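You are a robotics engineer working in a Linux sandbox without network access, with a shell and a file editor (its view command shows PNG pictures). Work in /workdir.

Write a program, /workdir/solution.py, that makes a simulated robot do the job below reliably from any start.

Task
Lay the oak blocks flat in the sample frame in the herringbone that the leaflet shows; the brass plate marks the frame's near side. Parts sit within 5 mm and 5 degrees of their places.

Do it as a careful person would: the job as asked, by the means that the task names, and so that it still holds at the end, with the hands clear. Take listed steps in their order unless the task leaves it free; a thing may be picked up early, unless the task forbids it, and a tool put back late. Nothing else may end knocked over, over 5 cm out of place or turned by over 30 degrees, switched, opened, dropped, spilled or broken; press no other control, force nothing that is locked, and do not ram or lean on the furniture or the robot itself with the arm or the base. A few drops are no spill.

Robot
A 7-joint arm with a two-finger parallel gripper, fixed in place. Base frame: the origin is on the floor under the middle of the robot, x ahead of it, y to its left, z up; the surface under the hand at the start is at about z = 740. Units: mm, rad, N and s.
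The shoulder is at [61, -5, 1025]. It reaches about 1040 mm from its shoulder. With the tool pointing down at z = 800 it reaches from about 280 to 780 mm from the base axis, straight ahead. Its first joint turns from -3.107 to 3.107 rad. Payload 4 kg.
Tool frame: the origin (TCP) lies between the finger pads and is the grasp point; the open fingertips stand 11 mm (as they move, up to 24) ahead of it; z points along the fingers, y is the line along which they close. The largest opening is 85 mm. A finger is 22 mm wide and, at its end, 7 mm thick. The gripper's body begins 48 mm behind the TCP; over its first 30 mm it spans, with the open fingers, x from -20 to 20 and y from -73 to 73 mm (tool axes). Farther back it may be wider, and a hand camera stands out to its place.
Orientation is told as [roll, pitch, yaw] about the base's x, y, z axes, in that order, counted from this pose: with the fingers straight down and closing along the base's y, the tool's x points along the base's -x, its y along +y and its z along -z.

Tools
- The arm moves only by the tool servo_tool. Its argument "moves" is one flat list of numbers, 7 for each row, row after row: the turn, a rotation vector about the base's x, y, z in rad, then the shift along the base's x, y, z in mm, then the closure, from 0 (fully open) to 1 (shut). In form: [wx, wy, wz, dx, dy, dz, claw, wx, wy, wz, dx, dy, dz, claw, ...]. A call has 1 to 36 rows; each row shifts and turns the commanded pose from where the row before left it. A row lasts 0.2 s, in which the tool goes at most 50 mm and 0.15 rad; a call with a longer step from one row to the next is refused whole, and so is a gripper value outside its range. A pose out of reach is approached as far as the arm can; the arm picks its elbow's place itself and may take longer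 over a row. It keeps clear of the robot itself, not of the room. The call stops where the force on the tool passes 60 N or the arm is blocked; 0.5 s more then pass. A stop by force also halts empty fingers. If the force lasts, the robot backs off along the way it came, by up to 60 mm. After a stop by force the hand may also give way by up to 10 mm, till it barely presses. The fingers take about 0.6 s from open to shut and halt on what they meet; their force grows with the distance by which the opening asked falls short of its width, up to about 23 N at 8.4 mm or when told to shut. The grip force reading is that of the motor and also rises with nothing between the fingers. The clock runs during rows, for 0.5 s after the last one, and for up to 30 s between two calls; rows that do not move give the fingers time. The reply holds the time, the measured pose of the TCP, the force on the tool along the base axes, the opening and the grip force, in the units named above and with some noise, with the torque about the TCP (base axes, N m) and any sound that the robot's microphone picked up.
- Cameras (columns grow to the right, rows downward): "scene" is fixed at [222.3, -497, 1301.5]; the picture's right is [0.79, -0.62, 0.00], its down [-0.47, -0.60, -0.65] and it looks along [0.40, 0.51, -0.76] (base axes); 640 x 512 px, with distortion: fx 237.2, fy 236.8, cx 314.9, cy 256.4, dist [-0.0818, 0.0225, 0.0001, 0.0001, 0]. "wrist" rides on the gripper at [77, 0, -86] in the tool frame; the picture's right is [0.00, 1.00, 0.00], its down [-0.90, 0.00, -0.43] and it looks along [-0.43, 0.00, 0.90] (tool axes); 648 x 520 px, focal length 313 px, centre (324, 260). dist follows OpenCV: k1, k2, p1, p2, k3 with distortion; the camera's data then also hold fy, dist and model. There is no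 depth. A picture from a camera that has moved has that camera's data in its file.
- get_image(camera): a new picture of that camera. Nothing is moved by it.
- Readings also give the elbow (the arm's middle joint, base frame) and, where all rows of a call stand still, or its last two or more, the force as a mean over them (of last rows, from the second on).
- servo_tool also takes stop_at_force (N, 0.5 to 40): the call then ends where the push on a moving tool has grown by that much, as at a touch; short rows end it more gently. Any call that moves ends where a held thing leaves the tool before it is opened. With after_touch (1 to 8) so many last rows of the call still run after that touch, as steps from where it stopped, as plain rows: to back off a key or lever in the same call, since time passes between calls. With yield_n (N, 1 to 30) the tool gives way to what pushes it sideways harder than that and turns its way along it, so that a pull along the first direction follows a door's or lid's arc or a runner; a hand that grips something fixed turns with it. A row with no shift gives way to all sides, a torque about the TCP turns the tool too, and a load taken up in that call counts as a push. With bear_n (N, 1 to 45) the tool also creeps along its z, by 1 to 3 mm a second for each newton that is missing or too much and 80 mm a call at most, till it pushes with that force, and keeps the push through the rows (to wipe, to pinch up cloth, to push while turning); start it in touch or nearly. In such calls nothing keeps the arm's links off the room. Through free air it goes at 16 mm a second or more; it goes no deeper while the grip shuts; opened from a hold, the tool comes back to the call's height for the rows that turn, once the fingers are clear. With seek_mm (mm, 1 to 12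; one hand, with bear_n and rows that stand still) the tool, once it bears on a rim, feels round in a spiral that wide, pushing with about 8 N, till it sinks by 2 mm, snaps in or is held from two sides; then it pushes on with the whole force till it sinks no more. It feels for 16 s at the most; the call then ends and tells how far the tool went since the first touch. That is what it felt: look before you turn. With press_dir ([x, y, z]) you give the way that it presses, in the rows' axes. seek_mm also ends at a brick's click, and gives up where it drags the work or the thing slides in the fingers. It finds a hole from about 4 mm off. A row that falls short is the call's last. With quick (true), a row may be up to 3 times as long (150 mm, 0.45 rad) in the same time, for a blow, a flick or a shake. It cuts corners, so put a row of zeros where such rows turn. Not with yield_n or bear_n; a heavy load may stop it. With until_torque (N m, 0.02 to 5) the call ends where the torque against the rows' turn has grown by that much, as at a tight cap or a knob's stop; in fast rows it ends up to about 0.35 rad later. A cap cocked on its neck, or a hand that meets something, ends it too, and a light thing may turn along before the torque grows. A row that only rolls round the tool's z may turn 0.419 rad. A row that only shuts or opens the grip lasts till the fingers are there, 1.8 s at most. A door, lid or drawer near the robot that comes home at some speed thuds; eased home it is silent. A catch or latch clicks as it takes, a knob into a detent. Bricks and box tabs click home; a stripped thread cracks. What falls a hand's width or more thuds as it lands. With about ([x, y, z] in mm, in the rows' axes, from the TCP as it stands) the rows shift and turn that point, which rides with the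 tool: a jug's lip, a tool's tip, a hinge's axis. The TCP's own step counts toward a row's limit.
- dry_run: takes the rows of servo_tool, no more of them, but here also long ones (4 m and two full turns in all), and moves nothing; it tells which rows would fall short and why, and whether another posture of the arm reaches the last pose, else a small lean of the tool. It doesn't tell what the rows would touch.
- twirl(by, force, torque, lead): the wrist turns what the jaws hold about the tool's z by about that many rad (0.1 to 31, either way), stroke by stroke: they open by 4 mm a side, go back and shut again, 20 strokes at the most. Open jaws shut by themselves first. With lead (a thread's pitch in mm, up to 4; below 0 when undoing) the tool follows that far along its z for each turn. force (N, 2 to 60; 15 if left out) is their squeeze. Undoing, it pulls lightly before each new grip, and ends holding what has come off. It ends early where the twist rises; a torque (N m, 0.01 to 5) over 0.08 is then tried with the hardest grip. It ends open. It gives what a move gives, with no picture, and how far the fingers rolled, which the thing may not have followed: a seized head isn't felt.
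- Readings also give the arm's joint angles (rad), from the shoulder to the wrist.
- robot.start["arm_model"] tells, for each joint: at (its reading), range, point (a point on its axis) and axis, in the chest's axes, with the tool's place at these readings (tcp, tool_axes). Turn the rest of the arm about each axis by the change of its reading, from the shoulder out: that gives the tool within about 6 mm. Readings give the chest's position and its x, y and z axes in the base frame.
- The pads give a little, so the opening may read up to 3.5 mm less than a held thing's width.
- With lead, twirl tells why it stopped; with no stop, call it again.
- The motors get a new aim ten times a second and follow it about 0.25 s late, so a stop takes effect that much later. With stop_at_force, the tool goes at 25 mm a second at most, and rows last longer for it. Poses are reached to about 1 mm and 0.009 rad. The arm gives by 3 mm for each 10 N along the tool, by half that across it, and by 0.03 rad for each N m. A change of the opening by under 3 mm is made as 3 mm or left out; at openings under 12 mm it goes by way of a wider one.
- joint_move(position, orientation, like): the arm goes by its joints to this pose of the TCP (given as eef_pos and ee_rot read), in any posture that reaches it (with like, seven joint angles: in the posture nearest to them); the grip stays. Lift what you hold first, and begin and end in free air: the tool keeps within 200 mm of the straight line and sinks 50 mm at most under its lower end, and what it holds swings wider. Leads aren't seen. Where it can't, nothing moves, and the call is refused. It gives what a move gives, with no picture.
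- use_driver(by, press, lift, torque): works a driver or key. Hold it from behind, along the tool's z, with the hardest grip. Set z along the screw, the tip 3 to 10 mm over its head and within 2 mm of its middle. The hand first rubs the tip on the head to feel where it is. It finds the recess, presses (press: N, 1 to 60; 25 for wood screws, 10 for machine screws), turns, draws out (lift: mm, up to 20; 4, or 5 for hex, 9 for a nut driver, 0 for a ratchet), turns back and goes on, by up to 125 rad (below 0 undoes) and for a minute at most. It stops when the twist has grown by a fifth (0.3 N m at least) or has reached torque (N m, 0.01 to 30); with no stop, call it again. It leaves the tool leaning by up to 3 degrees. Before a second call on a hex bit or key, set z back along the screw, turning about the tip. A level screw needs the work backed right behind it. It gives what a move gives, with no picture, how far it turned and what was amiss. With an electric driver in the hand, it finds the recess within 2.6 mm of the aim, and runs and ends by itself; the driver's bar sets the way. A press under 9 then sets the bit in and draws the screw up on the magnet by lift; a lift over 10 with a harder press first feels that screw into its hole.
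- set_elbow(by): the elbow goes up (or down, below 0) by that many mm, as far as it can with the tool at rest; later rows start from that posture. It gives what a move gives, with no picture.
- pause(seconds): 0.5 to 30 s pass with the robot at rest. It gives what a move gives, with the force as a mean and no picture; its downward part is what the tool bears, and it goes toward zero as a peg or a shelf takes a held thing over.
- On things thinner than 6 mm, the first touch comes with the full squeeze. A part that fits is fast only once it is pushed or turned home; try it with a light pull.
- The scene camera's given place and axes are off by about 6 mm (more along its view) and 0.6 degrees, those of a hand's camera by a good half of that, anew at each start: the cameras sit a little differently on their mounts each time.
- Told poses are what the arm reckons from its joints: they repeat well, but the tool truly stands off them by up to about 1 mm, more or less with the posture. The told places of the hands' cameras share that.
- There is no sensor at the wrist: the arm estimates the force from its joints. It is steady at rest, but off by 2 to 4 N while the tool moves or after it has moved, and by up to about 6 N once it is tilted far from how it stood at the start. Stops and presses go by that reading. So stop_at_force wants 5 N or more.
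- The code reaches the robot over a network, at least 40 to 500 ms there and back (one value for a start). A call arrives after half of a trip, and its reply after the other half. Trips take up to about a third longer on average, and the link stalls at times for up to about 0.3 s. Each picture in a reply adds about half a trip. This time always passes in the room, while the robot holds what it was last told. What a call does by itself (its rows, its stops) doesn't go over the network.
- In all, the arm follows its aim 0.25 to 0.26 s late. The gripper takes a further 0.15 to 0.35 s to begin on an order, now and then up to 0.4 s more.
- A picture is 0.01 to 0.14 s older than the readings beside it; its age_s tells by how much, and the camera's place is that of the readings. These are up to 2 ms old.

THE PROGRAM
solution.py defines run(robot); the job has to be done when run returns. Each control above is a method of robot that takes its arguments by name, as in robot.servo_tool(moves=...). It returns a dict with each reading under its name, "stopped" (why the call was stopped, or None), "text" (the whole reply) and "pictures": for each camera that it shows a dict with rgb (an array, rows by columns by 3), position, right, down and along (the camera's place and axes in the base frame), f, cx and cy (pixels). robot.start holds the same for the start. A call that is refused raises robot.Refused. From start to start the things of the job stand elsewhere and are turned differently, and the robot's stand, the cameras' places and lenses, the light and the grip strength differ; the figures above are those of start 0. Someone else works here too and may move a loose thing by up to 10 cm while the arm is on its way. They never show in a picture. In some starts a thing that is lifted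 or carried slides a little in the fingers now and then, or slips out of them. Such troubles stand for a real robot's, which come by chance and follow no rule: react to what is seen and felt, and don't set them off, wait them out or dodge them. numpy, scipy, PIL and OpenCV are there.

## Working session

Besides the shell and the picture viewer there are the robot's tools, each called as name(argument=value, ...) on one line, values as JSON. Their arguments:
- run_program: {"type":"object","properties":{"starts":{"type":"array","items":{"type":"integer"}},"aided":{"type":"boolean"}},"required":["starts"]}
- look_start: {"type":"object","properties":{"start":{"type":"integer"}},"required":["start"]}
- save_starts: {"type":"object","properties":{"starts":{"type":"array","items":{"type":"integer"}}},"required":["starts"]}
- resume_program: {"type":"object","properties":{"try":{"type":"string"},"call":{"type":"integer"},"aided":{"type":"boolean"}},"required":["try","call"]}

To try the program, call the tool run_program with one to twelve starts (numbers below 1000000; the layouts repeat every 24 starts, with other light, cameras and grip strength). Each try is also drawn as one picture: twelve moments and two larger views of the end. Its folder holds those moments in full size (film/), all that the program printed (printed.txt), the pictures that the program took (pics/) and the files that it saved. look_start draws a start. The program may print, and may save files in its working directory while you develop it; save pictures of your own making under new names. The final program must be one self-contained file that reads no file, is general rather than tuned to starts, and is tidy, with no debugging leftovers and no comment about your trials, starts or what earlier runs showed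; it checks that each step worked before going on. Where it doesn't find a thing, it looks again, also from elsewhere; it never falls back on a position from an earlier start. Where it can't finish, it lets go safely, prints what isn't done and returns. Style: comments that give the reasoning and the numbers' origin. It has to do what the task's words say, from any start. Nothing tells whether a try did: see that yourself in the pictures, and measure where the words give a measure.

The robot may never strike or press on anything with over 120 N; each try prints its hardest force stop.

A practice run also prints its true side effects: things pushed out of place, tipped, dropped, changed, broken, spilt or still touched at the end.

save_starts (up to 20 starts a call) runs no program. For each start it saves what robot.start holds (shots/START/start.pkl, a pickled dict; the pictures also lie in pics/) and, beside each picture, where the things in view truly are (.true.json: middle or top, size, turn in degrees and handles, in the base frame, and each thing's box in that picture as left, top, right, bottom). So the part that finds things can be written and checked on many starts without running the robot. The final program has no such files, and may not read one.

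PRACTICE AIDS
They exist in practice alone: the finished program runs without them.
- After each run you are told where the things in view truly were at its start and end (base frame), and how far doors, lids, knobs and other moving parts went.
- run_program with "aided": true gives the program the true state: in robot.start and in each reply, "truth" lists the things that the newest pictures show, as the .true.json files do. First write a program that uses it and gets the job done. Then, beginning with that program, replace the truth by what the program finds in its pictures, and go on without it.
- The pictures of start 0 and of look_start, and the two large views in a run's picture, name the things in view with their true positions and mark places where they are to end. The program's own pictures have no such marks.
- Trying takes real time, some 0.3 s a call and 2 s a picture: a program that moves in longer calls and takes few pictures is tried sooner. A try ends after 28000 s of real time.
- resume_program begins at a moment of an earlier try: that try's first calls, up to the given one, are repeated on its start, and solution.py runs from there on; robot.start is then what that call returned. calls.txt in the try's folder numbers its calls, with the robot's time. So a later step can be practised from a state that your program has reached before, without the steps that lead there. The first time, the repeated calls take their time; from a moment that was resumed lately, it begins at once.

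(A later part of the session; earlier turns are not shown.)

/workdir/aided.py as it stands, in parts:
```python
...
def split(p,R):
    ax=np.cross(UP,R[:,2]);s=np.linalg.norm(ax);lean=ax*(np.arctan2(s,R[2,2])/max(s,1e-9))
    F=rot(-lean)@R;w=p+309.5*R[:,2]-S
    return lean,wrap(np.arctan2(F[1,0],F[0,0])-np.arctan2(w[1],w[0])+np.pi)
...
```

```bash
cd /workdir && ls runs/035_start4800 runs/034_start2412 | head -40; cat summ.py | head -60; grep -n "PATTERN\|^PITCH\|^CELL" solution.py | head; sed -n 1,120p solution.py
```

```text
runs/034_start2412:
calls.txt
film
film.png
pics
printed.txt
solution.py

runs/035_start4800:
calls.txt
film
film.png
pics
printed.txt
solution.py
import json,pickle,numpy as np,collections
from PIL import Image
for s in range(24):
    st=pickle.load(open(f'shots/{s}/start.pkl','rb'))
    th={}
    for c in('scene','wrist'):
        for t in json.load(open(f'shots/{s}/pics/000_{c}.true.json'))['things']:
            th[(t['name'],tuple(t['centre']))]=t
    th=list(th.values())
    fr=[t for t in th if 'block' not in t['name']]
    bl=[t for t in th if 'block' in t['name']]
    cnt=collections.Counter(t['name'].replace(' oak block','') for t in bl)
    C=np.array([t['centre'] for t in bl])
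    print(s,[(t['name'],t['centre'],t['size'],t['yaw']) for t in fr],len(bl),sorted(cnt.items()),set(tuple(t['size']) for t in bl),set(t['tilt'] for t in bl))
    print('    ',C.min(0),C.max(0),np.hypot(C[:,0],C[:,1]).min().round(),np.hypot(C[:,0],C[:,1]).max().round(),st['eef_pos'],st['chest position'],st['arm_model']['point'][0],st['joint angles'], st['pictures']['scene']['position'],st['pictures']['wrist']['f'],st['pictures']['wrist']['position']-st['eef_pos'])
for c in('scene','wrist'):
  for k in range(2):
    ims=[pickle.load(open(f'shots/{s}/start.pkl','rb'))['pictures'][c]['rgb'] for s in range(12*k,12*k+12)]
    print(set(i.shape for i in ims))
    Image.fromarray(np.vstack([np.hstack(ims[i*3:i*3+3]) for i in range(4)])).save(f'pics/all_{c}{k}.png')
24:CELL = 40.0                          # the pattern's pitch; blocks are 1 mm less
40:PATTERN = (
838:        return Counter(map(kind_of, PATTERN)) - Counter(block.kind for block in self.blocks)
843:        return {slot: block for slot, block in itertools.product(PATTERN, self.blocks)
967:        for slot in PATTERN:
1403:             for slot in set(PATTERN) - set(bench.laid)]
1797:        if slot.step == PATTERN[0].step:
1845:        slots = [slot for slot in PATTERN if slot not in bench.laid and self.tries["ease", slot] < 5
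1867:        empty = [slot for slot in PATTERN if slot not in laid and tries[slot] <= PATIENCE
1932:        for slot in PATTERN:
"""Lay eleven oak blocks in the sample frame in the leaflet's herringbone.

Frame and blocks are boxes of known size, so they are measured by fitting such
boxes to the hand camera's pictures. Each block is taken by its top few
millimetres, measured again in the fingers against the frame, lowered where
there is most play, slid up to its neighbours and let go. What to do next is
always decided from where the blocks were last seen, so one that was moved,
has slipped or has hung up is just found again and dealt with where it lies.

Units are mm, rad and N. The hand's axes are those that ee_rot turns: x away
from the camera, y along the closing fingers, z from the TCP up to the wrist.
"""
import functools
import itertools
from collections import Counter, namedtuple

import cv2
import numpy as np
from scipy.spatial.transform import Rotation

# ---------------------------------------------------------------- the parts

BENCH_GUESS = 740.0                  # from the job's text; a touch refines it
CELL = 40.0                          # the pattern's pitch; blocks are 1 mm less
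THICK = 20.0                         # of a block
BEVEL = 0.8                          # on a block's edges
FRAME_SIZE = (269.0, 189.0, 29.0)    # outside
WELL = np.array([120.5, 80.5])       # half the room between the frame's walls
FLOOR = 18.0                         # the frame's floor above the bench
PLATE_OUT = 89.65                    # from the frame's middle to the brass plate's
LEAFLET_SIZE = (420.0, 297.0, 8.0)   # A3 on a board
LEAFLET_SLOPE = np.radians(60)

# The leaflet's view from above as 6 x 4 cells, counted from the near left
# corner with the brass plate nearest. `step` is the leaflet's step. Within a
# step the order leaves each block an open side or the low rim beside it as
# long as that is possible. Each joint has 1 mm of play; `offset` (x, y) spends
# that of the early joints on the blocks that have to close a line.
Slot = namedtuple("Slot", "step shade column row columns rows offset")
PATTERN = (
    Slot(2, "smoked", 0, 2, 1, 2, (-1.0, 1.0)),
    Slot(2, "smoked", 1, 3, 1, 1, (-1.6, 1.0)),
    Slot(2, "pale", 2, 3, 3, 1, (-1.8, 1.0)),
    Slot(2, "smoked", 5, 1, 1, 3, (1.0, 1.0)),
    Slot(3, "smoked", 4, 0, 1, 3, (0.5, 0.4)),
    Slot(3, "pale", 1, 2, 3, 1, (-0.2, 1.5)),
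    Slot(3, "smoked", 3, 0, 1, 2, (1.0, 0.7)),
    Slot(3, "pale", 0, 1, 3, 1, (0.5, 1.5)),
    Slot(4, "smoked", 2, 0, 1, 1, (1.5, 0.7)),
    Slot(4, "pale", 0, 0, 2, 1, (0.7, 0.7)),
    Slot(4, "pale", 5, 0, 1, 1, (-0.3, 0.4)),
)

# ----------------------------------------------------------------- geometry

UP = np.array([0.0, 0.0, 1.0])
SIGNS = np.array(list(itertools.product((-1.0, 1.0), repeat=3)))


def turn(vector):
    return Rotation.from_rotvec(vector).as_matrix()


def turn_of(matrix):
    return Rotation.from_matrix(matrix).as_rotvec()


def length(vectors):
    return np.linalg.norm(vectors, axis=-1)


def unit(vectors):
    return vectors / np.maximum(length(vectors), 1e-9)[..., None]


def wrap(angle, period=2 * np.pi):
    return (angle + period / 2) % period - period / 2


def swing(start, end):
    """The shortest rotation vector from one direction to another."""
    axis = np.cross(start, end)
    return unit(axis) * np.arctan2(length(axis), start @ end)


class Pose:
    """A place and three axes (columns) in the base frame."""

    def __init__(self, centre, axes):
        self.centre = np.array(centre, float)
        self.axes = np.array(axes, float)

    def local(self, points):
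        return (points - self.centre) @ self.axes

    def world(self, points):
        return self.centre + np.asarray(points, float) @ self.axes.T

    def __matmul__(self, other):
        return Pose(self.world(other.centre), self.axes @ other.axes)

    def inverse(self):
        return Pose(-self.centre @ self.axes, self.axes.T)

    def shifted(self, shift):
        return Pose(self.centre + shift, self.axes)

    def put(self, pose):
        self.centre, self.axes = pose.centre.copy(), pose.axes.copy()

    def move(self, shift, rotation, pivot):
        matrix = turn(rotation)
        self.centre = pivot + matrix @ (self.centre - pivot) + shift
        self.axes = matrix @ self.axes

    @property
    def yaw(self):
        return np.arctan2(self.axes[1, 0], self.axes[0, 0])

    @property
```

View /workdir/runs/035_start4807/film.png

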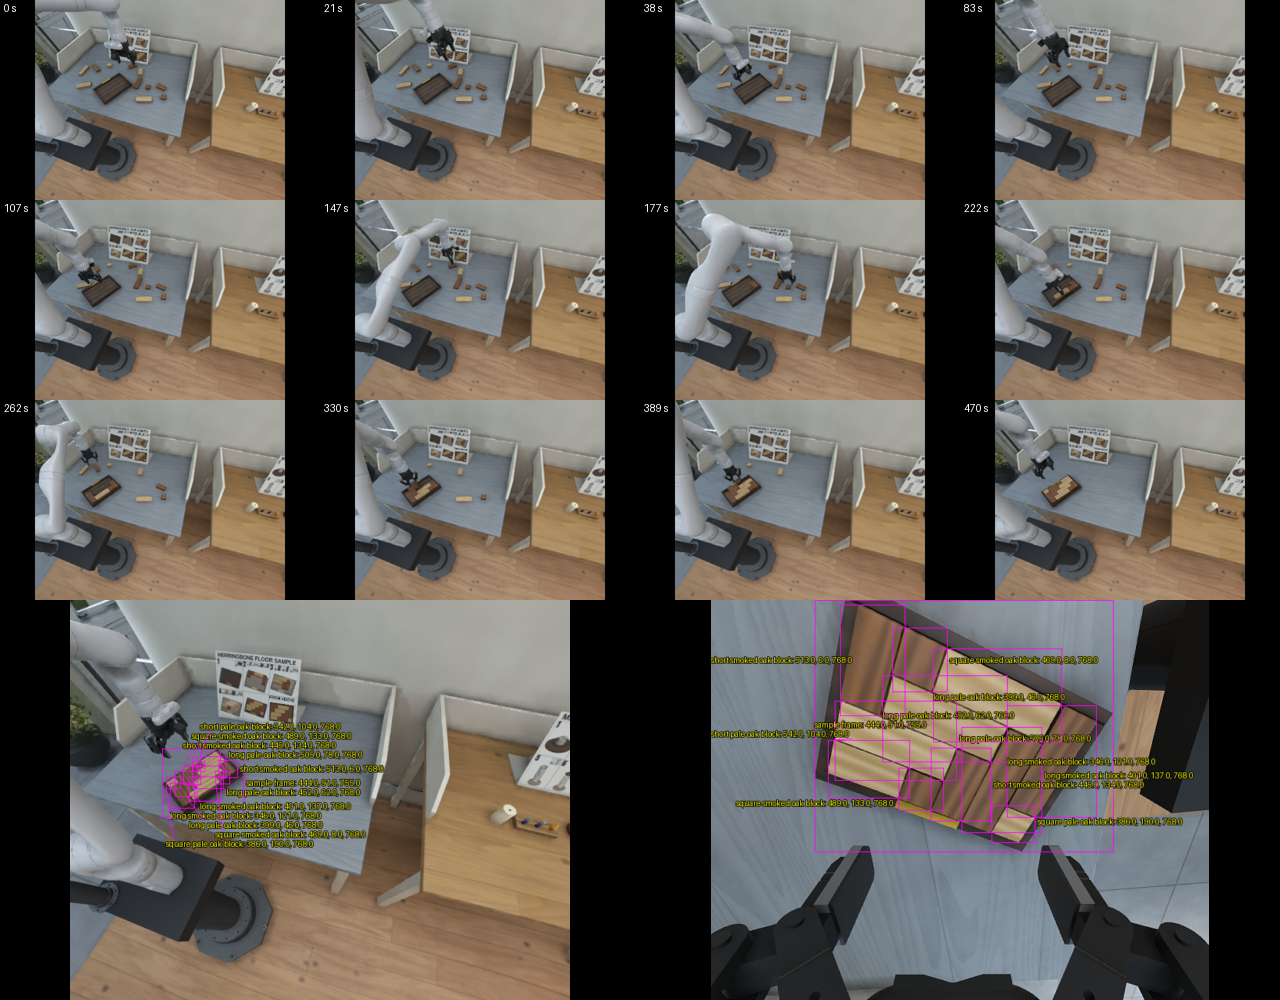

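```bash
mkdir -p /tmp/chk && cd /tmp/chk && cat > chk.py <<'E'
import numpy as np
kinds=[('smoked',2),('smoked',1),('pale',3),('smoked',3),('pale',3),('smoked',3),('pale',3),('smoked',2),('pale',2),('smoked',1),('pale',1)]
D={
4800:"591 -71 -89;631 30 1;532 -52 0;572 -11 -89;614 -171 -179;613 -51 -89;572 -131 -180;653 -88 -89;553 -91 0;532 8 -89;651 -9 1;533 -171 -90",
4801:"469 -53 -38;416 42 -128;418 -87 -129;467 -24 142;561 -99 52;412 -31 -38;504 -105 -129;522 -16 -38;461 -96 -129;371 -49 141;459 33 52;511 -161 141",
4802:"423 -9 17;315 1 -73;423 -70 -73;372 -44 -163;513 41 -73;397 6 17;486 -10 107;423 55 -163;454 -39 107;365 -88 16;347 31 -73;536 -35 17",
4803:"612 48 -89;652 149 -179;553 66 -179;593 106 -89;635 -53 1;634 68 -89;593 -13 1;674 30 -89;575 27 -179;553 125 91;673 109 -179;555 -53 91",
4804:"675 97 -89;636 75 1;735 159 -179;696 117 -89;656 36 1;736 79 91;698 -4 1;655 156 91;714 198 1;615 175 91;616 114 -179;617 -5 -89",
4805:"649 118 -80;673 224 10;699 188 -170;667 141 100;686 22 10;712 110 -80;639 55 -171;621 173 -80;615 91 -171;578 186 -80;587 127 11;608 10 -80",
4806:"622 44 -92;667 143 178;685 103 -2;606 105 88;601 -15 177;644 63 88;639 -57 -2;682 24 -92;583 25 177;566 125 -91;564 66 -2;559 -53 88",
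4807:"444 91 151;445 134 -120;489 133 60;452 62 151;401 137 60;505 78 152;346 121 61;399 46 151;513 6 -119;542 104 -28;469 8 61;386 190 -29",
4808:"503 29 179;483 67 89;523 87 89;562 46 -1;402 9 -91;523 7 179;443 49 89;483 -32 -1;603 -14 89;582 86 179;563 -33 89;404 89 179",
4809:"560 100 -90;520 79 179;501 119 179;621 81 90;540 40 179;541 159 90;581 0 0;581 120 90;601 201 0;502 179 90;621 161 -180;500 0 -90",
4810:"506 186 -2;525 148 88;485 128 -92;446 170 178;565 166 -92;487 209 -2;607 204 -92;526 247 -2;407 230 -92;425 130 -1;447 249 88;603 124 -1",
4811:"560 -50 -90;521 -71 0;501 -31 0;541 9 -90;581 -150 0;621 -69 -90;541 -110 0;581 -30 90;601 51 -180;500 30 90;621 11 -180;501 -150 90"}
P=[("smoked",0,2,1,2),("smoked",1,3,1,1),("pale",2,3,3,1),("smoked",5,1,1,3),("smoked",4,0,1,3),("pale",1,2,3,1),("smoked",3,0,1,2),("pale",0,1,3,1),("smoked",2,0,1,1),("pale",0,0,2,1),("pale",5,0,1,1)]
for s,t in D.items():
    a=np.array([r.split() for r in t.split(';')],float); f=a[0]; th=np.radians(f[2])
    R=np.array([[np.cos(th),-np.sin(th)],[np.sin(th),np.cos(th)]])
    used=set();E=[];A=[]
    for k,b in zip(kinds,a[1:]):
        l=(b[:2]-f[:2])@R
        e,i=min((np.hypot(*(l-[(p[1]+p[3]/2-3)*40,(p[2]+p[4]/2-2)*40])),i) for i,p in enumerate(P) if (p[0],max(p[3:]))==k)
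        used.add(i);E.append(e)
        A.append(abs((b[2]-f[2]-(90 if k[0]=='smoked' else 0)+90)%180-90))
    print(s,len(used),'worst mm %.1f deg %.0f'%(max(E),max(A)))
E
python3 chk.py; cd /workdir; cat runs/034_start24*/printed.txt runs/035_start48*/printed.txt | sed 's/a \(long\|short\|square\) \(pale\|smoked\) block/a block/' | sort | uniq -c; grep -l slipped runs/03[45]_start*/printed.txt | wc -l; md5sum solution.py runs/035_start4811/solution.py runs/034_start2412/solution.py; grep -n "open(\|pickle\|truth\|imwrite\|\.save" solution.py
```

```text
4800 11 worst mm 2.6 deg 1
4801 11 worst mm 2.8 deg 1
4802 11 worst mm 2.7 deg 1
4803 11 worst mm 3.1 deg 0
4804 11 worst mm 2.4 deg 0
4805 11 worst mm 2.2 deg 1
4806 11 worst mm 2.2 deg 1
4807 11 worst mm 2.7 deg 1
4808 11 worst mm 2.6 deg 0
4809 11 worst mm 2.2 deg 1
4810 11 worst mm 2.7 deg 1
4811 11 worst mm 1.4 deg 0
     24 11 of 11 blocks lie in their places.
      5 Looking again: a block does not show where it should be.
     22 Looking again: a block has slipped out of the fingers.
      3 Looking again: a block is not in the fingers as meant.
      2 Looking again: the frame does not show where it was.
10
12da2b0b751e3c91853de67f677cfcd5  solution.py
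12da2b0b751e3c91853de67f677cfcd5  runs/035_start4811/solution.py
12da2b0b751e3c91853de67f677cfcd5  runs/034_start2412/solution.py
```

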